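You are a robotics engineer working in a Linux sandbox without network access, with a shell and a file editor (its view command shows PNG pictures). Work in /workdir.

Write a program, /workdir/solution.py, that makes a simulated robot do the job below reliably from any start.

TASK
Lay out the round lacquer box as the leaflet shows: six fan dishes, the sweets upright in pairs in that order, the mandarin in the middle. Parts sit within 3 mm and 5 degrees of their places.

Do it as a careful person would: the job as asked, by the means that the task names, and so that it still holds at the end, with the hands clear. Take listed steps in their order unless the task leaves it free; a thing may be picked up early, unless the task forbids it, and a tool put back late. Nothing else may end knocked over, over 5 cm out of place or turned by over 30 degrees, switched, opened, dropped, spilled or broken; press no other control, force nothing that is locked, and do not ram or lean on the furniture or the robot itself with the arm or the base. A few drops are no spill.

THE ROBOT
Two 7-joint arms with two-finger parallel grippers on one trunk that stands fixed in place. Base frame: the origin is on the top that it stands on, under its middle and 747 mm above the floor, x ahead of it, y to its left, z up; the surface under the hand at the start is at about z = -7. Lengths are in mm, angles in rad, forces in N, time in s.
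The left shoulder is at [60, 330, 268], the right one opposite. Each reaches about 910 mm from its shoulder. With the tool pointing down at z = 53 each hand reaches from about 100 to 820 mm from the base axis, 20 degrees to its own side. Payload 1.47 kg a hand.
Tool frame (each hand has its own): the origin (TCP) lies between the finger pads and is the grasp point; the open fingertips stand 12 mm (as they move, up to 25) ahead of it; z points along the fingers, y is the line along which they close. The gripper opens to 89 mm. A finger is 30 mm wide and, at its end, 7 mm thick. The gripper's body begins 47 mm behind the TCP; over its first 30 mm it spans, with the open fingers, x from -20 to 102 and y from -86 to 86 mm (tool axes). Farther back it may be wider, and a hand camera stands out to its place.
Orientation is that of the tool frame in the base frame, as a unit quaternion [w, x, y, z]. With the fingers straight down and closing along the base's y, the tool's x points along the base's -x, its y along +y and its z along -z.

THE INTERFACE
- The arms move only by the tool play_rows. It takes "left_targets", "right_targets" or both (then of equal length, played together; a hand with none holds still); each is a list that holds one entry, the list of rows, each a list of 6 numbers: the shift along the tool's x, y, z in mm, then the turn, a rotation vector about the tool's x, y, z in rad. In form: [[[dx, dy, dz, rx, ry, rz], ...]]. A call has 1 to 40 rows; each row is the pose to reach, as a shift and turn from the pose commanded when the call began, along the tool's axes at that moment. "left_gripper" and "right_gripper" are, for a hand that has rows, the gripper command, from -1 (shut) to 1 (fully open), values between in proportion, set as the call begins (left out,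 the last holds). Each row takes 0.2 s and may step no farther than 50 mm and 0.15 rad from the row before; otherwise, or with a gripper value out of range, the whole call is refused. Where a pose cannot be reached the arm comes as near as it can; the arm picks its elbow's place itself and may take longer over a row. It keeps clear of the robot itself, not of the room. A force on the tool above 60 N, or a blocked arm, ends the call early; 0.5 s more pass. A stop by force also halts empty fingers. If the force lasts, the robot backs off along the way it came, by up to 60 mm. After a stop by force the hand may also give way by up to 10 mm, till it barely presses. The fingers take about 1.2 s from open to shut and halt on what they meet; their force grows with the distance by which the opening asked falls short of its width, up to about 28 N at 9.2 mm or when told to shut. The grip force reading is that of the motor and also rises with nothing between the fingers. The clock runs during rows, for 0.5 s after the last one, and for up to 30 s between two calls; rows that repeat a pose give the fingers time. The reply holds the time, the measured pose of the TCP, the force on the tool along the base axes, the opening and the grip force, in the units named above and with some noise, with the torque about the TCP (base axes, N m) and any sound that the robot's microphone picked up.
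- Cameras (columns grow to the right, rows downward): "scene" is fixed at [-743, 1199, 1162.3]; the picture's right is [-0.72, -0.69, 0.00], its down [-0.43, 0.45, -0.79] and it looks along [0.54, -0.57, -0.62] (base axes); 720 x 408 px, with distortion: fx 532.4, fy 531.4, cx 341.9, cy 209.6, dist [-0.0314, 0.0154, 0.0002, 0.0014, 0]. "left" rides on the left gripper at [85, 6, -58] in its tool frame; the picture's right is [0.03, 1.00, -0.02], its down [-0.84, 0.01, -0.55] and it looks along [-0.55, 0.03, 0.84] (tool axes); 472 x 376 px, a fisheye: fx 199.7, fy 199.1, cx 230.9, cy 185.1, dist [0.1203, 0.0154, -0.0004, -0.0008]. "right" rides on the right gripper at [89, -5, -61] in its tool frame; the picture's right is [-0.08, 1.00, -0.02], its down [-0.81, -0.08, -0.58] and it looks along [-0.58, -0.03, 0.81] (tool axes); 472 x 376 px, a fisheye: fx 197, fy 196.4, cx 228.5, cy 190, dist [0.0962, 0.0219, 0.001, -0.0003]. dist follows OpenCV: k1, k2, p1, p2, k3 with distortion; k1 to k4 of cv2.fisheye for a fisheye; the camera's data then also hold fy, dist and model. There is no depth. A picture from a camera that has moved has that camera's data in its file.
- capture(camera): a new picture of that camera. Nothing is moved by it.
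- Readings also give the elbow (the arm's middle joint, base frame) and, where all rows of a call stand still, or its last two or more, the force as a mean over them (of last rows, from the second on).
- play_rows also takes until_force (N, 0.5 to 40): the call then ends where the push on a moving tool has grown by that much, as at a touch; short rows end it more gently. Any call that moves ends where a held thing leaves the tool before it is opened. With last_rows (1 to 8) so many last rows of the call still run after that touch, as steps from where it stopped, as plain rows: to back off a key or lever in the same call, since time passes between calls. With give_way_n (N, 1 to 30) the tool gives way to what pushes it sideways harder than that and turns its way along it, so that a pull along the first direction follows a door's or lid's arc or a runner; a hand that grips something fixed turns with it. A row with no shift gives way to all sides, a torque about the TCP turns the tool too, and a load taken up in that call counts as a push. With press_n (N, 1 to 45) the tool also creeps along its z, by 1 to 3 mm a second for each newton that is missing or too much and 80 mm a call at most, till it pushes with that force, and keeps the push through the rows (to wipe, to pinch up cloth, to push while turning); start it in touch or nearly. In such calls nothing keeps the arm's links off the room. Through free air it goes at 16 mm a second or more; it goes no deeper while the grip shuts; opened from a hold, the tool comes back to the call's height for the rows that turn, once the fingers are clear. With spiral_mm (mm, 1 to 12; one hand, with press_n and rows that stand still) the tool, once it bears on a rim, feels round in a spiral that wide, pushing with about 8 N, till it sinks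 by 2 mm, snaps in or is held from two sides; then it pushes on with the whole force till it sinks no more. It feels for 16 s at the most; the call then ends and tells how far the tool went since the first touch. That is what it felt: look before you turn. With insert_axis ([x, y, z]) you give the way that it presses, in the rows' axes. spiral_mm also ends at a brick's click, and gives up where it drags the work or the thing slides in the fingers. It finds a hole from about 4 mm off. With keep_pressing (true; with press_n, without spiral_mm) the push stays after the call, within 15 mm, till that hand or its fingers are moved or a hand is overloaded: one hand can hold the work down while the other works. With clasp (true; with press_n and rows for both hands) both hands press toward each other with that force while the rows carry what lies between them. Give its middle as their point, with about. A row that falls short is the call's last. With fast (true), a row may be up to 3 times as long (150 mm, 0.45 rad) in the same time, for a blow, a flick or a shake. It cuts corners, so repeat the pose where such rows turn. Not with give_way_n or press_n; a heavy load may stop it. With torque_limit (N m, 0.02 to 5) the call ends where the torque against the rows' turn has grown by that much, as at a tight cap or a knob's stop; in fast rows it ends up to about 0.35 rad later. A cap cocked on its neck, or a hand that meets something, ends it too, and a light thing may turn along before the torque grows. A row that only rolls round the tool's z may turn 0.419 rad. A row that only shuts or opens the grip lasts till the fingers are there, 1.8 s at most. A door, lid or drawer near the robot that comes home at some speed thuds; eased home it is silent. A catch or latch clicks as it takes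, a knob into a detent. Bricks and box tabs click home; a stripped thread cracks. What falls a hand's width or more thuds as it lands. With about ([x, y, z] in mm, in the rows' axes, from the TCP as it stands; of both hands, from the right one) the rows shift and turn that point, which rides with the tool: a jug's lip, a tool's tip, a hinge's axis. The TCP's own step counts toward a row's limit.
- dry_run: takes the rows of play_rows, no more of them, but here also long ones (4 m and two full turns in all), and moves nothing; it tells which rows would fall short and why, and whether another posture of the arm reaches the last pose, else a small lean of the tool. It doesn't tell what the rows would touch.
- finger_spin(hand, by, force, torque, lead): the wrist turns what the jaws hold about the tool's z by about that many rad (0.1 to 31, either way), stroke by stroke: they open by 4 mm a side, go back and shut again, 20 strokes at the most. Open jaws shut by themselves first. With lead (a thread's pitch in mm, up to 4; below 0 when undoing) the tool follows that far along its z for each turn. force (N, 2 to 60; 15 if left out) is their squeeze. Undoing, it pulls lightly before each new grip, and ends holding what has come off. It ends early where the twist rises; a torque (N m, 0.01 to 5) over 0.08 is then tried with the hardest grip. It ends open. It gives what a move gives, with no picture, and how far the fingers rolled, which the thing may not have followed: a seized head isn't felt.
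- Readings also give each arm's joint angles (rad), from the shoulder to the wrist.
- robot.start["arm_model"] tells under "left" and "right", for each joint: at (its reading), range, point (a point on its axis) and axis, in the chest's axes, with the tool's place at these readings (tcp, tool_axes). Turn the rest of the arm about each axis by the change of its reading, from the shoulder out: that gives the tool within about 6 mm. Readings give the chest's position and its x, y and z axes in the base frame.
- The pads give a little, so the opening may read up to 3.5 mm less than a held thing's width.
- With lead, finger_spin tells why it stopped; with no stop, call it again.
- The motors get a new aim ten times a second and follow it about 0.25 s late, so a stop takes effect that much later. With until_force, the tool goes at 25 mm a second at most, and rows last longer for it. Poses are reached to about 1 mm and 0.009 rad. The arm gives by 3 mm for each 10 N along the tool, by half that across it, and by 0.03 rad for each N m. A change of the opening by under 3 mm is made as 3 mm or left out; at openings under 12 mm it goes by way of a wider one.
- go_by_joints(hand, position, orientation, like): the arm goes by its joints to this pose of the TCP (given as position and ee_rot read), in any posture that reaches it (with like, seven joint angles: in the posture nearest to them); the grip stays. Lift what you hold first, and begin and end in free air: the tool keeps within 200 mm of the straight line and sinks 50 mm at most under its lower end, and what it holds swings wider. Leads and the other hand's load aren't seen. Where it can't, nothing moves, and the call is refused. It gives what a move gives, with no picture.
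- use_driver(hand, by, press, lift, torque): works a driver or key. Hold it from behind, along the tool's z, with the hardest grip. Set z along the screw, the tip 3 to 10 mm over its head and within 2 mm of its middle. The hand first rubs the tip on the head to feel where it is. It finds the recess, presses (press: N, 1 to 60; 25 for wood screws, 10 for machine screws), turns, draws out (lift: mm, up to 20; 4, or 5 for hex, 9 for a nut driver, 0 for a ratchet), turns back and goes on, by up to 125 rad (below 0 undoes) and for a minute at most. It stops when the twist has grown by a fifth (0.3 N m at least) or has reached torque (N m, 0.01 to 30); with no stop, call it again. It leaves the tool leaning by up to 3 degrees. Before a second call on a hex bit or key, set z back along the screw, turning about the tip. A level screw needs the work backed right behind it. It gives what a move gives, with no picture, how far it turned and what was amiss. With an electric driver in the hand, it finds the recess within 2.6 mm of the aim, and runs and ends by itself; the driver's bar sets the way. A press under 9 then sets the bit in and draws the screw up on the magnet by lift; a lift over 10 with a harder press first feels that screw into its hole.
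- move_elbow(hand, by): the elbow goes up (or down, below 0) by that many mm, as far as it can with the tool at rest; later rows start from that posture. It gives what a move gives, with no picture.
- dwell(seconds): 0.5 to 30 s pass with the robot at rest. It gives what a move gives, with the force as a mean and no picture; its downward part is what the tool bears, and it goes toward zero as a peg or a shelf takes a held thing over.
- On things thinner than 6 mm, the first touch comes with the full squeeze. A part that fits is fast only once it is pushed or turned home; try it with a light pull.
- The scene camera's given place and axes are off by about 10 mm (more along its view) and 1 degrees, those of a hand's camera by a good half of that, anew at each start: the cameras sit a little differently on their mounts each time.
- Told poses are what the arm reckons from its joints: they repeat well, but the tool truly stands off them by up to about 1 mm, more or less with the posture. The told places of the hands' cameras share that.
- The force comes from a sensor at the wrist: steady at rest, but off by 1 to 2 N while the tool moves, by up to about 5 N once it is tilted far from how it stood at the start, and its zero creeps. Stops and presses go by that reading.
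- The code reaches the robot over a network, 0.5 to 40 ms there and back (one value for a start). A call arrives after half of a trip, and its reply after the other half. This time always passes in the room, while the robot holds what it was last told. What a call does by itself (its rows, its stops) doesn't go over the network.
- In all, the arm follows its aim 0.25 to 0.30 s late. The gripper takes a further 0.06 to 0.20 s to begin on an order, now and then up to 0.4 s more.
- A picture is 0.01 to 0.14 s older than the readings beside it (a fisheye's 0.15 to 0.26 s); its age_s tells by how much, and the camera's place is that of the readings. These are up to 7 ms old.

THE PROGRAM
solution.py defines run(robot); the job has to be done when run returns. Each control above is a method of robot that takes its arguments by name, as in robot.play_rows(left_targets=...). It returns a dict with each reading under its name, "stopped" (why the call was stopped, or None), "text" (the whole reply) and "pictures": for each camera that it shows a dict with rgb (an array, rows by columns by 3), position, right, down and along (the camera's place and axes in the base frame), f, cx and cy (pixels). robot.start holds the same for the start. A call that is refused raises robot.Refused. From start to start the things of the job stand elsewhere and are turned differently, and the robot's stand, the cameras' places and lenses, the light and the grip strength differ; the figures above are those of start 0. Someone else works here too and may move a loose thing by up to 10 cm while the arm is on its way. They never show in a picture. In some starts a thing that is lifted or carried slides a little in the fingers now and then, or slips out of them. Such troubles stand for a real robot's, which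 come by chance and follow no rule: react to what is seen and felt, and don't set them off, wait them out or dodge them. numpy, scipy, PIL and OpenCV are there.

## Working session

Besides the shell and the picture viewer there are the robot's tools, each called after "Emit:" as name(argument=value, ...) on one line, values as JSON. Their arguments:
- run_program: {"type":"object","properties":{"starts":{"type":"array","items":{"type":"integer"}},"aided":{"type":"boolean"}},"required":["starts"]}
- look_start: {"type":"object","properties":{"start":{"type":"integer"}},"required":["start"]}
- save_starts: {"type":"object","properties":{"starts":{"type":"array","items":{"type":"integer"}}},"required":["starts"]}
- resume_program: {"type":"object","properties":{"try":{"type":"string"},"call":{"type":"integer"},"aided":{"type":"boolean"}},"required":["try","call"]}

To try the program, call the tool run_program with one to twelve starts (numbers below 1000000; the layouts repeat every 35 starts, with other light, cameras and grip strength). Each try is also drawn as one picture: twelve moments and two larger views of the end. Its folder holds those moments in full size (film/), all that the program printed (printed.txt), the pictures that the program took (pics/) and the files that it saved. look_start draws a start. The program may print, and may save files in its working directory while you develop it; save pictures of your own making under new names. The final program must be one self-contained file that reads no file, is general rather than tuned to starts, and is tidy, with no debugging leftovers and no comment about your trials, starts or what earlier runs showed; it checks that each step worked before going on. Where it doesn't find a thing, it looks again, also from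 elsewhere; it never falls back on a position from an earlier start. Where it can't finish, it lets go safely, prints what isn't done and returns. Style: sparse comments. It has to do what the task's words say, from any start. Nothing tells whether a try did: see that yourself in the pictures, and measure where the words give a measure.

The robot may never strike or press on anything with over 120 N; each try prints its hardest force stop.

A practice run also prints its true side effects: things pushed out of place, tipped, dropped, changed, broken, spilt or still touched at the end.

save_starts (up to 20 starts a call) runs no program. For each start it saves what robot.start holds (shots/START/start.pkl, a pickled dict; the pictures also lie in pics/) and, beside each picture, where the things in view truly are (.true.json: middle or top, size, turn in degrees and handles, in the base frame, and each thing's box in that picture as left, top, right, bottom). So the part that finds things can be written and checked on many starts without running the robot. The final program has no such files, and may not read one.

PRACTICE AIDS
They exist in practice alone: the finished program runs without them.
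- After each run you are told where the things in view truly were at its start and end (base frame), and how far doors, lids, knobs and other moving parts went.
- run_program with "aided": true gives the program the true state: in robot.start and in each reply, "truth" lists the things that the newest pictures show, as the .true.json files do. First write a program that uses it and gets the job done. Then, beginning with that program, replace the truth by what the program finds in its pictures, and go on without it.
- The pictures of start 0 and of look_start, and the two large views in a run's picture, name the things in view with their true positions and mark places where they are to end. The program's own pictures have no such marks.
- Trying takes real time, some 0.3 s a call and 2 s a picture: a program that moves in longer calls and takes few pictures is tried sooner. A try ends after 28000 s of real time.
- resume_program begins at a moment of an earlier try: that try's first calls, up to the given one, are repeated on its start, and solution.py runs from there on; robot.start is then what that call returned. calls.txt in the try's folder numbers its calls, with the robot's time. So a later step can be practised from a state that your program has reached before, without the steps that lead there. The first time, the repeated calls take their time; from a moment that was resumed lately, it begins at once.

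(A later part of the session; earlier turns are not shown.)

```bash
cd /workdir && wc -l src/*.py dev/*.py && cat src/a_shapes.py src/b_view.py
```

```text
  212 src/a_shapes.py
   78 src/b_view.py
  162 src/c_fit.py
  141 src/d_find.py
   45 dev/base0.py
   30 dev/cam.py
   53 dev/collect1.py
   22 dev/core0.py
   76 dev/exp2.py
   25 dev/kin0.py
   19 dev/load.py
   13 dev/mont.py
   40 dev/off.py
   25 dev/rec.py
   15 dev/stats.py
   21 dev/view.py
  977 total
"""Lay out the lacquer box: six fan dishes, the sweets in pairs, the mandarin in the middle.

Lengths are in mm. Heights count from the table top, which each hand finds by touch.
A pose is (x, y, z, roll, tilt): roll is the tool's yaw against the line from the arm's base,
tilt leans the tool about the line on which the fingers close, camera side up.
"""
from dataclasses import dataclass, replace
from functools import cached_property

import cv2
import numpy as np
from scipy import ndimage, optimize
from scipy.spatial.transform import Rotation

# Sizes for a box of radius 120; they are all scaled by the box as measured.
BOX_RADIUS, BOX_FLOOR, BOX_HEIGHT, DIVIDER_HEIGHT = 120.0, 8.0, 19.0, 16.0
RING_BEAD, RIM_BEAD, BEAD_HEIGHT = 47.7, 117.8, 19.7
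DISH_INNER, DISH_OUTER, DISH_SIDE, DISH_WALL = 52.8, 111.5, 2.6, 3.8
DISH_MIDDLE, DISH_HEIGHT, DISH_FLOOR = 82.15, 22.3, 4.0
TRAY_FLOOR = 4.5

# From the leaflet: one pair to a dish, anticlockwise from the dish on the right.
SWEETS = ("sesame ball", "green tea ball", "cocoa cookie", "rose coconut ball", "almond cookie", "taro swirl puff")
PAIR_RADIUS, PAIR_ANGLE = 85.0, np.radians(13)

# Against white: log(red / green), log(blue / green), log(green), and how far each may stray.
COLOURS = {
    "sesame ball": ((0.18, -0.62, -0.16), (0.08, 0.14, 0.35)),
    "green tea ball": ((-0.22, -0.47, -0.22), (0.08, 0.15, 0.35)),
    "cocoa cookie": ((0.53, -0.64, -1.14), (0.10, 0.20, 0.35)),
    "rose coconut ball": ((0.40, 0.18, -0.37), (0.10, 0.09, 0.35)),
    "almond cookie": ((0.03, -0.14, 0.05), (0.04, 0.05, 0.30)),
    "taro swirl puff": ((0.25, 0.55, -0.70), (0.09, 0.13, 0.35)),
    "mandarin": ((0.65, -1.30, -0.35), (0.14, 0.35, 0.40)),
}

SIXTH = np.pi / 3
UP = np.array([0.0, 0.0, 1.0])


class Trouble(Exception):
    """A step did not work out."""


def unit(angle):
    angle = np.asarray(angle, float)
    return np.stack([np.cos(angle), np.sin(angle), np.zeros_like(angle)], -1)


def turned(points, angle):
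    x, y, z = np.moveaxis(np.asarray(points, float), -1, 0)
    c, s = np.cos(angle), np.sin(angle)
    return np.stack(np.broadcast_arrays(c * x - s * y, s * x + c * y, z), -1)


def bearing(offset):
    return np.arctan2(offset[..., 1], offset[..., 0])


def span(offset):
    return np.hypot(offset[..., 0], offset[..., 1])


def wrapped(angle, period=2 * np.pi):
    return (angle + period / 2) % period - period / 2


def excess(value):
    return np.maximum(value, 0)


def normalised(vectors):
    return vectors / (np.linalg.norm(vectors, axis=-1, keepdims=True) + 1e-12)


def lattice(*axes):
    return np.stack(np.meshgrid(*axes, indexing="ij"), -1).astype(float)


CIRCLE = unit(np.linspace(0, 2 * np.pi, 72, endpoint=False))


@dataclass(frozen=True)
class Round:
    """A cylinder about the height `waist`, its edges rounded by `fillet`, cut off at the foot."""
    radius: float
    height: float
    waist: float
    fillet: float
    grip_height: float
    squeeze: float


BALL = Round(15.0, 27.0, 12.0, 15.0, 12.0, 6.5)
COOKIE = Round(16.0, 17.0, 8.5, 2.5, 14.5, 7.0)
MANDARIN = Round(26.5, 47.0, 23.5, 23.5, 22.0, 4.0)


def dish_distance(points):
    """Signed level distance from a dish's outer faces, for unscaled points in its own frame."""
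    x, y = points[..., 0] + DISH_MIDDLE, np.abs(points[..., 1])
    radius = np.hypot(x, y)
    side = y * np.cos(SIXTH / 2) - x * np.sin(SIXTH / 2) + DISH_SIDE
    return np.maximum(np.maximum(radius - DISH_OUTER, DISH_INNER - radius), side)


def dish_rim():
    """Points along the middle of the top of a dish's walls, with their outward normals."""
    half = DISH_WALL / 2
    points, normals = [], []
    for radius, sign, count in ((DISH_OUTER - half, 1, 31), (DISH_INNER + half, -1, 14)):
        end = SIXTH / 2 - (DISH_SIDE + half + 3) / radius
        out = unit(np.linspace(-end, end, count))
        points.append(radius * out)
        normals.append(sign * out)
    for sign in (1, -1):
        out = unit(sign * (SIXTH / 2 + np.pi / 2))
        along = np.linspace(DISH_INNER + 5, DISH_OUTER - 5, 19)[:, None]
        points.append(along * unit(sign * SIXTH / 2) - (DISH_SIDE + half) * out)
        normals.append(np.tile(out, (19, 1)))
    return np.concatenate(points) + [-DISH_MIDDLE, 0, DISH_HEIGHT], np.concatenate(normals)


RIM_POINTS, RIM_NORMALS = dish_rim()


@dataclass(eq=False)
class Thing:
    """A part of the set. `at` is the middle of its foot; a dish's `yaw` points at its long wall."""
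    kind: str
    at: np.ndarray
    scale: float
    yaw: float = 0.0
    place: tuple = None
    belief: float = 1.0

    @property
    def shape(self):
        return MANDARIN if self.kind == "mandarin" else COOKIE if "cookie" in self.kind else BALL

    def distance(self, points):
        local = turned(points - self.at, -self.yaw) / self.scale
        z = local[..., 2]
        if self.kind == "dish":
            level = dish_distance(local)
            cavity = np.minimum(-level - DISH_WALL, z - DISH_FLOOR)
            gap = np.maximum(np.maximum(level, z - DISH_HEIGHT), cavity)
        else:
            shape = self.shape
            gap = np.hypot(excess(span(local) - shape.radius + shape.fillet),
                           excess(z - shape.height + shape.fillet)) - shape.fillet
        return self.scale * np.maximum(gap, -z)


@dataclass(eq=False)
class Box:
    """`at` is the middle of its foot; `yaw` points at the place of the first dish."""
    at: np.ndarray
    yaw: float
    scale: float

    def place(self, key):
        """The part that belongs at a place: (cell,) is a dish, (cell, side) a sweet, () the mandarin."""
        if not key:
            return Thing("mandarin", self.at + self.scale * BOX_FLOOR * UP, self.scale, 0.0, key)
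        yaw = self.yaw + key[0] * SIXTH
        if len(key) == 1:
            at = DISH_MIDDLE * unit(yaw) + BOX_FLOOR * UP
            return Thing("dish", self.at + self.scale * at, self.scale, yaw, key)
        yaw += key[1] * PAIR_ANGLE
        at = PAIR_RADIUS * unit(yaw) + (BOX_FLOOR + DISH_FLOOR) * UP
        return Thing(SWEETS[key[0]], self.at + self.scale * at, self.scale, yaw, key)

    def distance(self, points):
        local = (points - self.at) / self.scale
        walls = np.minimum(np.abs(span(local) - RING_BEAD), np.abs(span(local) - RIM_BEAD + 1)) - 3.3
        return self.scale * np.maximum(walls, local[..., 2] - BOX_HEIGHT)


def nearest_gap(bodies, points, cap=30.0):
    gap = np.full(points.shape[:-1], cap)
    for body in bodies:
        near = span(points - body.at) < cap + (130 if isinstance(body, Box) else 65)
        gap[near] = np.minimum(gap[near], body.distance(points[near]))
    return gap


def tip_ahead(opening):
    """How far the fingertips stand ahead of the TCP; the fingers swing on 55 mm links."""
    return np.sqrt(55.0 ** 2 - (opening / 2 - 8.95) ** 2) - 30.0


def gripper_parts(opening):
    """The gripper as convex clouds of points in the tool frame: both fingers, their links, the body."""
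    tip, half = tip_ahead(opening), opening / 2
    pad = lattice(np.linspace(-15, 15, 9), [half, half + 6.8], tip - np.array([0, 3, 6, 9, 13, 18, 25, 40]))
    rib = lattice([-9, 0, 9], [half + 12], tip - np.array([12, 20, 30, 40]))
    joint = lattice([-17, 17], [half - 2, half + 22], [tip - 40])
    knuckle = lattice([-17, 17], [15, 62], [-65, -80])
    body = lattice([-20, 22], np.linspace(-55, 55, 7), [-47, -77])
    finger, link = (np.concatenate([a.reshape(-1, 3), b.reshape(-1, 3)]) for a, b in ((pad, rib), (joint, knuckle)))
    return [finger, finger * [1, -1, 1], link, link * [1, -1, 1], body.reshape(-1, 3)]


def hand_bulk(opening):
    """Points on all of the hand but its fingers, with the camera and the wrist."""
    knuckles = lattice([-20, 20], np.array([-1, 1]) * (62 + 0.27 * opening), [-47, -77])
    camera = lattice([45, 68, 102], [-25, 0, 25], [-47, -75])
    wrist = 52 * CIRCLE[::6] + np.array([-95, -150, -210, -270])[:, None, None] * UP
    return np.concatenate([part.reshape(-1, 3) for part in gripper_parts(opening)[2:] + [knuckles, camera, wrist]])


def camera_place(picture):
    u, _, v = np.linalg.svd(np.array([picture["right"], picture["down"], picture["along"]], float).T)
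    return np.array(picture["position"], float), u @ v


class View:
    """A picture from a hand's fisheye camera, with the camera's place corrected for its mount."""

    def __init__(self, picture, hand):
        self.hand, self.opening = hand, hand.opening
        self.rgb = picture["rgb"].astype(np.float32)
        self.focal = np.array([picture["f"], picture["fy"]])
        self.centre = np.array([picture["cx"], picture["cy"]])
        self.lens = np.r_[np.asarray(picture["dist"], float)[::-1], 1]
        self.told = camera_place(picture)
        self.correct(hand.mount_error)

    def correct(self, error):
        position, axes = self.told[0] - self.hand.table * UP, self.told[1]
        self.tool_axes = axes @ self.hand.mount[1].T
        self.tool = position - self.tool_axes @ self.hand.mount[0]
        self.position = position + axes @ error[:3]
        self.axes = axes @ Rotation.from_rotvec(error[3:]).as_matrix()
        self.__dict__.pop("unhidden", None)

    def pixels(self, points):
        local = (points - self.position) @ self.axes
        across = span(local) + 1e-9
        angle = np.minimum(np.arctan2(across, local[..., 2]), 1.7)
        stretch = angle * np.polyval(self.lens, angle ** 2) / across
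        return local[..., :2] * stretch[..., None] * self.focal + self.centre

    def sample(self, image, points):
        pixels = self.pixels(points).astype(np.float32)
        flat = np.resize(pixels, (pixels.size // 2048 + 1, 1024, 2))
        values = cv2.remap(image, flat, None, cv2.INTER_LINEAR).reshape(-1, *image.shape[2:])
        return values[:pixels.size // 2].reshape(pixels.shape[:-1] + image.shape[2:])

    def sees(self, points, past=()):
        """Whether points are in the picture, hidden neither by the gripper nor by the bodies `past`."""
        seen = self.sample(self.unhidden, points) > 0.99
        if past:
            sight = points[:, None] + np.arange(3.0, 90, 3)[:, None] * normalised(self.position - points)[:, None]
            seen &= nearest_gap(past, sight, cap=2.0).min(1) > 0.8
        return seen

    def steepness(self, points):
        """Cosine of the angle between the vertical and the line of sight."""
        return normalised(self.position - points)[..., 2]

    def worth(self, at):
        """How good the view is of a small thing at this place."""
        return self.sees(at + 20 * CIRCLE[::6]).mean() * (self.steepness(at) / np.linalg.norm(self.position - at) * 300) ** 2

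    @cached_property
    def unhidden(self):
        hidden = np.ones(self.rgb.shape[:2], np.uint8)
        cv2.circle(hidden, np.round(self.centre).astype(int), 228, 0, -1)
        for part in gripper_parts(self.opening):
            pixels = self.pixels(self.tool + part @ self.tool_axes.T)
            cv2.fillConvexPoly(hidden, cv2.convexHull(np.round(pixels).astype(np.int32)), 1)
        return 1 - cv2.dilate(hidden, np.ones((5, 5), np.uint8), borderValue=1).astype(np.float32)

    @cached_property
    def chroma(self):
        """log(red / green), log(blue / green) and log(green) at each pixel."""
        level = np.log(cv2.GaussianBlur(self.rgb, (0, 0), 0.8) + 10)
        return np.dstack([level[..., 0] - level[..., 1], level[..., 2] - level[..., 1], level[..., 1]])

    def colour(self, points):
        """The chroma at points, against that of the table's wood, which takes out the camera's cast."""
        return self.sample(self.chroma, points) - np.r_[self.hand.wood, 0].astype(np.float32)


def best_views(views, at, count=2):
    return sorted(views, key=lambda view: -view.worth(at))[:count]
```

```bash
cd /workdir && cat src/c_fit.py src/d_find.py
```

```text
STEP = 0.25
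GOLD, BROWN, CREAM = np.array([[0.0, 1.0, -0.6], [-0.3, 1.0, -1.0], [0.7, 0.6, -0.3]])
DIVIDER_RADII = np.linspace(58, 106, 10)


def profiles(view, image, points, normals, length):
    """The image along each normal, and whether nothing of the gripper is in the way."""
    steps = np.arange(-round(length / STEP), round(length / STEP) + 1) * STEP
    line = points[:, None] + steps[:, None] * normals[:, None]
    return ndimage.gaussian_filter1d(view.sample(image, line), 1.5, axis=1), view.sees(line[:, ::4]).all(1)


def peaks(response):
    index = response[:, 1:-1].argmax(1) + 1
    before, top, after = (response[np.arange(len(response)), index + k] for k in (-1, 0, 1))
    shift = np.clip((before - after) / (2 * np.minimum(before + after - 2 * top, -1e-6)), -1, 1)
    return (index + shift - response.shape[1] // 2) * STEP, np.where(top >= np.maximum(before, after), top, 0)


def line_tracer(tints, flank=3.0):
    """Finds where a thin line crosses each normal that is stronger in its tint than both its sides."""
    def trace(view, points, normals, reach):
        colours, seen = profiles(view, view.rgb, points, normals, reach + flank)
        level, k = (colours * np.reshape(tints, (-1, 1, 3))).sum(2), round(flank / STEP)
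        left, middle, right = level[:, :-2 * k], level[:, k:-k], level[:, 2 * k:]
        shift, strength = peaks(middle - (left + right) / 4 - np.maximum(left, right) / 2)
        return shift, seen, strength > 3
    return trace


def trace_edge(view, points, normals, reach, flank=2.0):
    """Finds where along each normal the colour steps from a thing's own to that of its background."""
    colours, seen = profiles(view, view.chroma, points, normals, reach + flank)
    colours, k = colours * [1, 1, 0.4], round(flank / STEP)
    change = normalised(colours[:, :k].mean(1) - colours[:, -k:].mean(1))
    running = np.cumsum((colours * change[:, None]).sum(2), 1)
    shift, strength = peaks((2 * running[:, k:-k] - running[:, :-2 * k] - running[:, 2 * k:]) / k)
    return shift + STEP / 2, seen, strength > 0.02


def fit_outline(views, outline, trace, start, spread, reaches, past=()):
    """Fit `outline(values, view)` to what `trace` finds across it, in ever narrower bands.

    Returns the values and the share of the points in view that agree with them.
    """
    values, spread = np.array(start, float), np.array(spread, float)
    for reach in reaches:
        marks, in_view = [], 0
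        for view in views:
            points, normals, tangents = outline(values, view)
            shift, seen, found = trace(view, points, normals, reach)
            seen &= view.sees(points, past)
            planes = normalised(np.cross(points + shift[:, None] * normals - view.position, tangents))
            marks.append((seen & found, planes[seen & found] @ view.axes))
            in_view += seen.sum()

        def misses(trial):
            parts = []
            for view, (used, planes) in zip(views, marks):
                rays = normalised(outline(trial, view)[0][used] - view.position) @ view.axes
                parts.append(view.focal[0] * (rays * planes).sum(1))
            return np.concatenate(parts + [0.5 * (trial - start) / spread])

        result = optimize.least_squares(misses, values, loss="cauchy", f_scale=0.25 * reach, x_scale=spread,
                                        ftol=1e-5, max_nfev=25)
        values = result.x
    pixel = np.mean([np.linalg.norm(outline(values, view)[0].mean(0) - view.position) / view.focal[0] for view in views])
    agree = np.abs(result.fun[:-len(values)]) < max(1.0, 0.8 / pixel)
    return values, agree.sum() / max(in_view, len(points) / 4)


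def box_lines(box, dishes=()):
    """The beads, dividers and dish rims of the box, unscaled in its own frame: points, normals, tints."""
    lines = [(radius * CIRCLE + BEAD_HEIGHT * UP, CIRCLE, GOLD) for radius in (RING_BEAD, RIM_BEAD)]
    filled = [dish.place[0] for dish in dishes]
    for cell in range(6):
        if cell not in filled and (cell + 1) % 6 not in filled:
            out = np.tile(unit((cell + 0.5) * SIXTH), (len(DIVIDER_RADII), 1))
            lines.append((DIVIDER_RADII[:, None] * out + (BOX_FLOOR + DIVIDER_HEIGHT) / 2 * UP, np.cross(UP, out), BROWN))
    for dish in dishes:
        at, yaw = turned(dish.at - box.at, -box.yaw) / box.scale, dish.yaw - box.yaw
        lines.append((at + turned(RIM_POINTS[::2], yaw), turned(RIM_NORMALS[::2], yaw), CREAM))
    return [np.concatenate([np.broadcast_to(line[k], line[0].shape) for line in lines]) for k in range(3)]


def posed_lines(points, normals, at, yaw, scale):
    normals = turned(normals, yaw)
    return at + scale * turned(points, yaw), normals, np.cross(UP, normals)


def box_yaw(views, box, dishes=()):
    """The turn, within a sixth, at which the box's lines stand out most."""
    points, normals, tints = box_lines(box, dishes)
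    yaws, votes = box.yaw + np.radians(np.arange(-30, 30, 1.5)), []
    for yaw in yaws:
        line, across, _ = posed_lines(points, normals, box.at, yaw, box.scale)
        votes.append(0)
        for view in views:
            left, middle, right = ((view.sample(view.rgb, line + k * across) * tints).sum(1) for k in (-4, 0, 4))
            votes[-1] += (np.clip(middle - np.maximum(left, right), 0, 15) * view.sees(line)).sum()
    return yaws[np.argmax(votes)]


def fit_mount(hand, views, box, height_spread, reaches):
    """Fit the error of the camera's mount together with the empty box, seen with the wrist rolled."""
    points, normals, tints = box_lines(box)

    def outline(values, view):
        view.correct(values[:6])
        return posed_lines(points, normals, values[6:9], *values[9:])

    start = np.r_[hand.mount_error, box.at, box.yaw, box.scale]
    spread = np.r_[[6.0] * 3, [0.01] * 3, 10, 10, height_spread, 0.1, 0.05]
    values, share = fit_outline(views, outline, line_tracer(tints), start, spread, reaches)
    return values[:6], Box(values[6:9], *values[9:]), share


def fit_box(views, box, dishes, past, reaches=(3, 2)):
    points, normals, tints = box_lines(box, dishes)

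    def outline(values, view):
        return posed_lines(points, normals, values[:3], values[3], box.scale)

    values, share = fit_outline(views, outline, line_tracer(tints), np.r_[box.at, box.yaw], [3, 3, 0.3, 0.02], reaches, past)
    return Box(values[:3], values[3], box.scale), share


def fit_dish(views, dish, past=(), reaches=(6, 3.5, 2.5), height_spread=0.02, lean_spread=1e-4):
    """The dish as fitted to the bright top of its walls, the share of them found, and its lean."""
    def outline(values, view):
        axes = Rotation.from_euler("ZYX", values[3:]).as_matrix()
        return values[:3] + dish.scale * RIM_POINTS @ axes.T, RIM_NORMALS @ axes.T, np.cross(UP, RIM_NORMALS) @ axes.T

    spread = [8, 8, height_spread, 0.15, lean_spread, lean_spread]
    values, share = fit_outline(views, outline, line_tracer(CREAM), np.r_[dish.at, dish.yaw, 0, 0], spread, reaches, past)
    return replace(dish, at=values[:3], yaw=values[3]), share, np.hypot(*values[4:])


def silhouette(thing, view):
    """The outline of a round thing as a view sees it, relative to the thing's foot."""
    shape = thing.shape
    towards = view.position - thing.at - thing.scale * shape.waist * UP
    lean = thing.scale * shape.radius / np.linalg.norm(towards)
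    across = normalised(np.cross(towards, view.axes[:, 1]))
    ring = CIRCLE[:, :2] @ [across, normalised(np.cross(towards, across))]
    normals = np.sqrt(1 - lean ** 2) * ring + lean * normalised(towards)
    points = shape.fillet * normals + (shape.radius - shape.fillet) * normalised(normals * [1, 1, 0])
    points[:, 2] += shape.waist + (shape.height - shape.waist - shape.fillet) * np.sign(normals[:, 2])
    return thing.scale * points, normals, np.cross(towards, normals)


def fit_round(views, thing, past=(), reaches=(5, 3, 2), spread=(8, 8, 0.02)):
    shapes = {view: silhouette(thing, view) for view in views}

    def outline(values, view):
        points, normals, tangents = shapes[view]
        return values[:3] + points + values[3] * normals, normals, tangents

    values, share = fit_outline(views, outline, trace_edge, np.r_[thing.at, 0], np.r_[spread, 0.1], reaches, past)
    return replace(thing, at=values[:3]), share


CELL = 4.0
TABLE_LOW, TABLE_HIGH = np.array([-100.0, -1100.0]), np.array([800.0, 900.0])


def level_grid(height, low=TABLE_LOW, high=TABLE_HIGH, step=CELL):
    return lattice(np.arange(low[0], high[0], step), np.arange(low[1], high[1], step), [height])[:, :, 0]


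def on_map(table_map, points):
    cells = np.moveaxis((points[..., :2] - TABLE_LOW) / CELL, -1, 0)
    return ndimage.map_coordinates(table_map, cells.reshape(2, -1), order=1, mode="nearest").reshape(cells.shape[1:])


def blur(image, sigma):
    return cv2.GaussianBlur(image.astype(np.float32), (0, 0), sigma)


def patch(reach):
    steps = np.arange(-reach, reach + 1)
    return lattice(steps, steps, [0])[:, :, 0]


def contrast(image, inside, outside):
    return cv2.filter2D(image.astype(np.float32), -1, (inside / inside.sum() - outside / outside.sum()).astype(np.float32))


def summits(score, apart, least):
    """The cells at which a score peaks, best first."""
    tops = cv2.dilate(score, (span(patch(apart)) <= apart).astype(np.uint8))
    return sorted(map(tuple, np.argwhere((score == tops) & (score > least))), key=lambda cell: -score[cell])


def find_box(views, scale=1.0):
    """Where the table shows a red rim with a red middle, or None."""
    grid = level_grid(0.7 * BOX_HEIGHT)
    red = weight = 0
    for view in views:
        trust = view.sees(grid) * view.steepness(grid) ** 6
        red, weight = red + trust * (view.sample(view.chroma, grid)[..., 0] > 0.7), weight + trust
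    red, radius = red / (weight + 0.003), span(patch(40)) * CELL / scale
    around = (radius > 126) & (radius < 145)
    score = contrast(red, radius < 42, around) + contrast(red, np.abs(radius - 113) < 5, around)
    cells = summits(score, 30, 0.6)
    return grid[cells[0]] * [1, 1, 0] if cells else None


def wood_chroma(views, box):
    around = box.at + np.array([140, 160, 180, 200])[:, None, None] * box.scale * CIRCLE
    seen = np.concatenate([view.sample(view.chroma, around)[view.sees(around)] for view in views])[:, :2]
    stray = span(seen - np.median(seen, 0))
    return np.median(seen[stray <= np.median(stray)], 0)


def against_wood(view, grid):
    """The picture laid flat: its colour less that of the wood nearby, and how far to trust it."""
    trust = view.sees(grid) * excess(view.steepness(grid)) ** 6
    colour = view.colour(grid)
    wood = np.zeros_like(colour)
    for _ in range(3):
        bare = ((trust > 0.002) & (span(colour - wood) < 0.11))[::3, ::3, None]
        coarse = blur(colour[::3, ::3] * bare, 5) / (blur(bare, 5)[..., None] + [0.02, 0.02, 1e-4])
        wood = cv2.resize(coarse.astype(np.float32), colour.shape[1::-1])
    return colour - wood, trust


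def bare_table(views):
    """The map of where most views show bare wood."""
    grid = level_grid(0)
    bare = weight = 0
    for view in views:
        colour, trust = against_wood(view, grid)
        wood = ndimage.binary_opening((blur(span(colour), 1) < 0.11) & (colour[..., 2] > -0.7), span(patch(3)) <= 3)
        bare, weight = bare + np.sqrt(trust) * wood, weight + np.sqrt(trust)
    return bare > 0.45 * weight + 0.02


def find_dishes(views, scale, wanted):
    """Fan-shaped patches, whiter than the wood around them and with a bright rim, where `wanted` holds."""
    grid = level_grid(0.6 * DISH_HEIGHT * scale)
    white = weight = 0
    for view in views:
        colour, trust = against_wood(view, grid)
        level = np.where(colour[..., 2] > -0.45, np.clip((colour[..., 1] - colour[..., 0]) / 0.16, 0, 1), 0.2)
        level[colour[..., 0] > 0.3] = 0
        white, weight = white + trust * level, weight + trust
    white = (white + 0.002) / (weight + 0.005)
    yaws, scores = np.radians(np.arange(0, 360, 6)), []
    for yaw in yaws:
        distance = dish_distance(turned(patch(20) * CELL / scale, -yaw))
        scores.append(contrast(white, np.clip(-distance - 1, 0, 4), np.clip(distance, 0, 4) * (distance < 16)))
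    score, yaw = np.max(scores, 0) * wanted(grid).astype(np.float32), yaws[np.argmax(scores, 0)]
    dishes = []
    for cell in summits(score, 12, 0.4)[:16]:
        guess = Thing("dish", grid[cell] * [1, 1, 0], scale, yaw[cell])
        dish, share, _ = fit_dish(best_views(views, guess.at), guess, reaches=(9, 6, 4, 3))
        if share > 0.5:
            dishes.append(replace(dish, belief=share * score[cell]))
    return dishes


def round_spots(views, shape, scale, low, high, wanted):
    """Places at which something of this shape's size stands out all round, best first."""
    grid = level_grid(scale * (shape.waist + 2), low, high, scale * shape.radius / 6)
    total = weight = 0
    for view in views:
        flat = blur(view.colour(grid) * [1, 1, 0.5], 1)
        sides = []
        for out in CIRCLE[::6, :2]:
            inner, outer = (np.roll(flat, np.round(k * out).astype(int), (0, 1)) for k in (3.6, 8))
            sides.append(np.linalg.norm(inner - outer, axis=-1))
        trust = ndimage.minimum_filter(view.sees(grid), 11) * view.steepness(grid) ** 6
        total, weight = total + trust * np.sort(sides, 0)[1:5].mean(0), weight + trust
    score = blur(total / (weight + 0.01), 1) * wanted(grid).astype(np.float32)
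    return [grid[cell] * [1, 1, 0] for cell in summits(score, 9, 0.035)[:40]]


def colours_of(views, thing):
    """The colour of a round thing and that of its background."""
    own, behind, weights = [], [], []
    for view in views:
        points, normals, _ = silhouette(thing, view)
        middle = thing.at + points.mean(0)
        inside = middle + np.array([0.2, 0.45, 0.65])[:, None, None] * (points - points.mean(0))
        inside, around = inside[view.sees(inside)], thing.at + points + 7 * normals
        around = view.colour(around[view.sees(around)]) if view.sees(around).sum() > 5 else None
        if len(inside) > 40 and around is not None:
            own.append(view.colour(inside).mean(0))
            behind.append(np.median(around[around[:, 2] >= np.median(around[:, 2])], 0))
            weights.append(view.worth(middle) + 1e-6)
    if not weights:
        return np.full((2, 3), 9.0)
    return np.average([own, behind], 1, weights)


def colour_misfits(views, thing, white):
    """How far, in tolerances, a thing's colour is from that of each kind."""
    own, behind = colours_of(views, thing)
    reference = behind if span(behind[:2] - white) < 0.1 else np.r_[white, behind[2] + 0.15]
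    return {kind: np.linalg.norm((own - reference - mean) / stray) for kind, (mean, stray) in COLOURS.items()}
```

```bash
cd /workdir && cat dev/exp2.py dev/rec.py dev/off.py dev/load.py tmp/c.py tmp/st.py
```

```text
import numpy as np, pickle, time
from scipy.spatial.transform import Rotation as Rot
np.set_printoptions(precision=2,suppress=True,linewidth=170)
def frame(yaw,tilt): return Rot.from_euler('ZY',[yaw,np.pi+tilt]).as_matrix()
class Hand:
    def __init__(s,robot,name):
        s.r=robot; s.n=name; s.side=1 if name=='left' else -1; s.base=np.array([60.,330*s.side]); s.read(robot.start); s.sync()
    def sync(s): s.ap,s.aR=s.p.copy(),s.R.copy()
    def read(s,r):
        q=r[s.n+'_ee_rot']; s.p=np.array(r[s.n+'_position']); s.R=Rot.from_quat([*q[1:],q[0]]).as_matrix(); s.q=np.array(r[s.n+'_joint angles']); s.last=r
    def az(s,p): return np.arctan2(p[...,1]-s.base[1],p[...,0]-s.base[0])
    def pose(s):
        yaw=np.arctan2(-s.aR[0,1],s.aR[1,1]); g=np.pi+s.side*s.q[6]
        rho=(yaw-s.az(s.ap)-g+np.pi)%(2*np.pi)-np.pi+g
        return np.r_[s.ap,rho,np.arctan2(s.aR[2,0],-s.aR[2,2])]
    def Rof(s,P): return frame(s.az(P)+P[3],P[4])
    def line(s,a,P):
        def pol(P): return np.r_[np.hypot(*(P[:2]-s.base)),s.az(P),P[2:]]
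        def cart(Q): return np.r_[s.base+Q[0]*np.array([np.cos(Q[1]),np.sin(Q[1])]),Q[2:]]
        A,B=pol(a),pol(np.array(P,float))
        n=int(max(abs(B[1]-A[1])*max(A[0],B[0])+np.hypot(B[0]-A[0],B[2]-A[2]),1)/40+0.99); n=max(n,int((abs(B[1]-A[1]+B[3]-A[3])+abs(B[4]-A[4]))/0.13+0.99),1)
        return [cart(A+(B-A)*(i+1)/n) for i in range(n)]
    def rows(s,part): return {s.n+'_targets':[[[float(v) for v in np.r_[s.aR.T@(Q[:3]-s.ap),Rot.from_matrix(s.aR.T@s.Rof(Q)).as_rotvec()]] for Q in part]]}
    def play(s,path,**k):
        while path:
            part,path=path[:38],path[38:]
            r=s.r.play_rows(**s.rows(part),**k); s.read(r)
            s.ap,s.aR=part[-1][:3].copy(),s.Rof(part[-1])
            if r['stopped'] or np.linalg.norm(s.ap-s.p)>3: s.sync(); return r
        return r
    def go(s,P,hold=1,**k):
        p=s.line(s.pose(),P); return s.play(p+[p[-1]]*hold,**k)
    def polar(s,r,az,z,rho,tilt): return np.r_[s.base+r*np.array([np.cos(az),np.sin(az)]),z,rho,tilt]
    def err(s): return np.r_[s.p-s.ap,Rot.from_matrix(s.R@s.aR.T).as_rotvec()*1e3]
    def reset(s):
        az=s.az(s.p); t=time.time(); c=s.last['clock']; q0=s.q
        rho=s.pose()[3]; q=Rot.from_matrix(s.aR).as_quat()
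        r=s.r.go_by_joints(hand=s.n,position=[float(v) for v in s.ap],orientation=[float(v) for v in(q[3],*q[:3])],like=[float(v) for v in(-az,-0.4,0,2.2,0,1.2,s.side*(rho-np.pi))]); s.read(r)
        print('reset',q0,'->',s.q,'dt',round(r['clock']-c,1),round(time.time()-t,1),s.err(),r['stopped'])
def run(robot):
    L,R=H=[Hand(robot,n) for n in('left','right')]
    for h in H:
        a=h.pose(); a[2]=320; h.go(a); h.go(h.polar(400,1.1*h.side,320,np.pi,0.25)); h.reset()
    h=R
    h.go(h.polar(330,0.3,150,np.pi,0)); h.reset(); E=[h.err()]
    for d in([0,0,0],[0,0,0],[.5,0,0],[0,.5,0],[0,0,-5],[0,0,-5],[0,0,-20],[0,0,-20],[0,0,20],[0,0,-20],[3,0,0],[-3,0,0],[0,0,0]):
        a=h.pose(); a[:3]+=d; h.go(a,0); print(d,h.err())
    out=[]
    for z in(20,):
      for r in(100,115,130,150,180):
        for tilt in(0,.2,.35,.5,.65):
            line=''
            for rho in np.linspace(0.2,2*np.pi-0.2,17):
                p=h.line(h.pose(),h.polar(330,0.3,120,rho,tilt)); p=p[2::3]+[p[-1],h.polar(r,0.3,80,rho,tilt),h.polar(r,0.3,z,rho,tilt)]
                d=robot.dry_run(**h.rows(p)); ok='every row' in d['text']; out.append(('own',r,tilt,rho,d['text']))
                line+='#' if ok else '.'
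            print('own',r,tilt,line)
    for r in(690,720,750):
        for tilt in(0,.35,.65):
            line=''
            for rho in np.linspace(0.2,2*np.pi-0.2,17):
                p=h.line(h.pose(),h.polar(330,0.3,120,rho,tilt)); p=p[2::3]+[p[-1],h.polar(r,0.3,80,rho,tilt),h.polar(r,0.3,20,rho,tilt)]
                d=robot.dry_run(**h.rows(p)); ok='every row' in d['text']; out.append(('far',r,tilt,rho,d['text']))
                line+='#' if ok else '.'
            print('far',r,tilt,line)
    for r in(100,120,140):
        for tilt in(0,.35):
            line=''
            for rho in np.linspace(0.2,2*np.pi-0.2,17):
                t=L.polar(r,-0.3,20,rho,tilt)
                p=h.line(h.pose(),np.r_[330,100,120,rho,tilt]); p=p[2::3]+[p[-1],t+[0,0,60,0,0],t]
                d=robot.dry_run(**h.rows(p)); ok='every row' in d['text']; out.append(('other',r,tilt,rho,d['text']))
                line+='#' if ok else '.'
            print('other',r,tilt,line)
    pickle.dump(out,open('dry.pkl','wb'))
    L.go(L.polar(330,1.8,250,np.pi,0.3)); robot.capture(camera='left')


# ---- development recorder (not part of the final program) ----
import pickle as _pickle, traceback as _tb
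class _Rec:
    def __init__(s, robot):
        s._r = robot; s.start = robot.start; s.Refused = robot.Refused; s.log = [('start', {}, robot.start)]
    def __getattr__(s, name):
        f = getattr(s._r, name)
        def call(**k):
            try: r = f(**k)
            except s._r.Refused as e:
                s.log.append((name, k, {'refused': str(e)})); raise
            s.log.append((name, k, r)); return r
        return call
_run = run
def run(robot):
    rec = _Rec(robot)
    try: _run(rec)
    except Exception:
        print(_tb.format_exc())
    finally:
        for n, k, r in rec.log[1:]:
            for p in r.get('pictures', {}).values(): p['rgb'] = None
        _pickle.dump(rec.log, open('log.pkl', 'wb'))
# offline harness: loads src modules and builds Views from logs
import sys,glob,pickle,types; sys.path.insert(0,'/workdir/dev')
from load import *
from PIL import Image
for _f in sorted(glob.glob('/workdir/src/*.py')): exec(compile(open(_f).read(),_f,'exec'),globals())
np.set_printoptions(precision=2,suppress=True,linewidth=190)
def fakehand(start,name):
    q=start[name+'_ee_rot']; R=Rotation.from_quat([*q[1:],q[0]]).as_matrix(); p,A=camera_place(start['pictures'][name])
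    return types.SimpleNamespace(name=name,mount=(R.T@(p-start[name+'_position']),R.T@A),mount_error=np.zeros(6),opening=88.7,base=np.array([60,330 if name=='left' else -330,0.]),wood=np.zeros(2),table=-5.0)
def views(run,cal=None):
    L=load(run); H={n:fakehand(L[0][2],n) for n in('left','right')}; V=[]
    if cal:
        for n in H: H[n].mount_error=np.array(cal.get(n,np.zeros(6)))
    for c in caps(L):
        if c['cam']=='scene': continue
        h=H[c['cam']]; h.opening=c['read'][c['cam']+'_width']; v=View(c['pic'],h); v.truth=c['truth']; v.i=c['i']; v.read=c['read']; V.append(v)
    return L,H,V
def tile(ims,path='/workdir/tmp/b.png',cols=4,scale=1):
    ims=[np.ascontiguousarray(np.clip(i if i.ndim==3 else np.dstack([i]*3),0,255).astype(np.uint8)) for i in ims]
    if scale!=1: ims=[cv2.resize(i,None,fx=scale,fy=scale,interpolation=cv2.INTER_AREA if scale<1 else cv2.INTER_CUBIC) for i in ims]
    Hh=max(i.shape[0] for i in ims);W=max(i.shape[1] for i in ims)
    ims=[np.pad(i,((0,Hh-i.shape[0]),(0,W-i.shape[1]),(0,0))) for i in ims]
    while len(ims)%cols: ims.append(ims[0]*0)
    Image.fromarray(np.vstack([np.hstack(ims[i:i+cols]) for i in range(0,len(ims),cols)])).save(path)
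def cal011(s):
    c=pickle.load(open('/workdir/tmp/cal.pkl','rb')); return {n:c[s,n][:6] for n in('left','right') if (s,n) in c}
def setup011(s):
    c=pickle.load(open('/workdir/tmp/cal2.pkl','rb')); L,H,V=views(f'011_start{s}',{n:c[s,n][:6] for n in('left','right') if (s,n) in c})
    x=c.get((s,'left'),c[s,'right']); B=Box(x[6:9],x[9],x[10])
    for n in H: H[n].wood=wood_chroma([v for v in V if v.hand.name==n],B)
    S=[v for n in H for v in [w for w in V if w.hand.name==n][:3]]
    return L,H,V,S,B
def truths(V,key):
    out=[]
    for v in V:
        for t in v.truth or []:
            if any(k in t['name'] for k in key) and 'centre' in t and not any(o['name']==t['name'] and np.hypot(*(np.array(o['centre'])-t['centre'])[:2])<5 for o in out): out.append(t)
    return out
def dish_truth(t):
    s=t['size'][0]/106.4; yaw=np.radians(t['yaw']+90); return Thing('dish',np.r_[t['centre'][:2],t['foot_top_z'][0]]+(DISH_MIDDLE-79.3)*s*unit(yaw),yaw)
import pickle,numpy as np,glob,os,json
from PIL import Image
def load(run):
    d=f'/workdir/runs/{run}'
    log=pickle.load(open(d+'/log.pkl','rb'))
    files=sorted(f for f in glob.glob(d+'/pics/*.png') if not os.path.basename(f).startswith('000'))
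    k=0
    for n,kw,r in log[1:]:
        for c,p in r.get('pictures',{}).items():
            assert files[k].endswith(c+'.png'),(files[k],c)
            p['rgb']=np.array(Image.open(files[k]).convert('RGB')); p['file']=files[k]; k+=1
    return log
def caps(log):
    out=[];last=log[0][2]
    for i,(n,kw,r) in enumerate(log):
        if 'left_position' in r: last=r
        if i:
            for c,p in r.get('pictures',{}).items(): out.append(dict(i=i,cam=c,pic=p,read=last,truth=r.get('truth')))
    return out
exec(open('/workdir/dev/off.py').read())
import time
out={}
for s in (0,1,7,9,15,19):
    L,H,V=views(f'011_start{s}'); b=[t for t in L[0][2]['truth'] if 'box' in t['name']][0]; sc=b['size'][0]/240
    for n in H:
        h=H[n]; W=[v for v in V if v.hand.name==n]
        at=find_box(W[:3]); o=f'{s} {n} find {None if at is None else at[:2]-b["centre"][:2]}'
        if len(W)>4:
            t=time.time(); B=Box(at,0,1.0)
            h.mount_error,B,share=fit_mount(h,W[3:],B,8,(18,12,8,4))
            B.yaw=box_yaw(W[3:],B)
            h.mount_error,B,share=fit_mount(h,W[3:],B,8,(3,2,2)); e=h.mount_error
            o+=f" e {e[:3]} {np.degrees(e[3:])} d {B.at+h.table*UP-[*b['centre'][:2],b['foot_top_z'][0]]} yaw {np.degrees(wrapped(B.yaw-np.radians(b['yaw']),SIXTH)):.2f} s {B.scale/sc:.3f} share {share:.2f} t {time.time()-t:.1f}"
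            out[s,n]=np.r_[e,B.at+h.table*UP,B.yaw,B.scale]
        print(o)
pickle.dump(out,open('/workdir/tmp/cal2.pkl','wb'))
import pickle,json,numpy as np,glob
B=np.array([[60,330],[60,-330.]])
def things(s):
    out=[]
    for c in('scene','left','right'):
        j=json.load(open(f'/workdir/shots/{s}/pics/000_{c}.true.json'))
        for t in (j if isinstance(j,list) else j['things']):
            if not any(t['name']==o['name'] and t.get('centre')==o.get('centre') for o in out): out.append(t)
    return out
if __name__=='__main__':
  for s in range(35):
    T=things(s); b=[t for t in T if 'box' in t['name']]
    d=lambda t:np.hypot(*(np.array(t['centre'][:2])-B).T)
    o=f"{s} box {b[0]['centre'][:2]} {d(b[0]).round().astype(int)}" if b else f'{s} nobox'
    for t in T:
        if 'centre' not in t: continue
        r=d(t); n=t['name']
        if 'dish' in n and (r.min()<200 or r[0]>680):
            k=r.argmin(); v=B[k]-t['centre'][:2]; a=(np.degrees(np.arctan2(v[1],v[0]))-t['yaw']-90+90)%180-90
            o+=f" D{r.round().astype(int)}a{a:.0f}"
        if any(w in n for w in('ball','cookie','puff','mandarin')) and (r.min()<170 or r[1]>680): o+=f" {n[0]}{r.round().astype(int)}"
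    L=[t for t in T if 'leaflet' in t['name']]
    print(o.replace('  ',' '),[(l['centre'],l['size'],l['yaw']) for l in L][:1] if s<12 else '')
```

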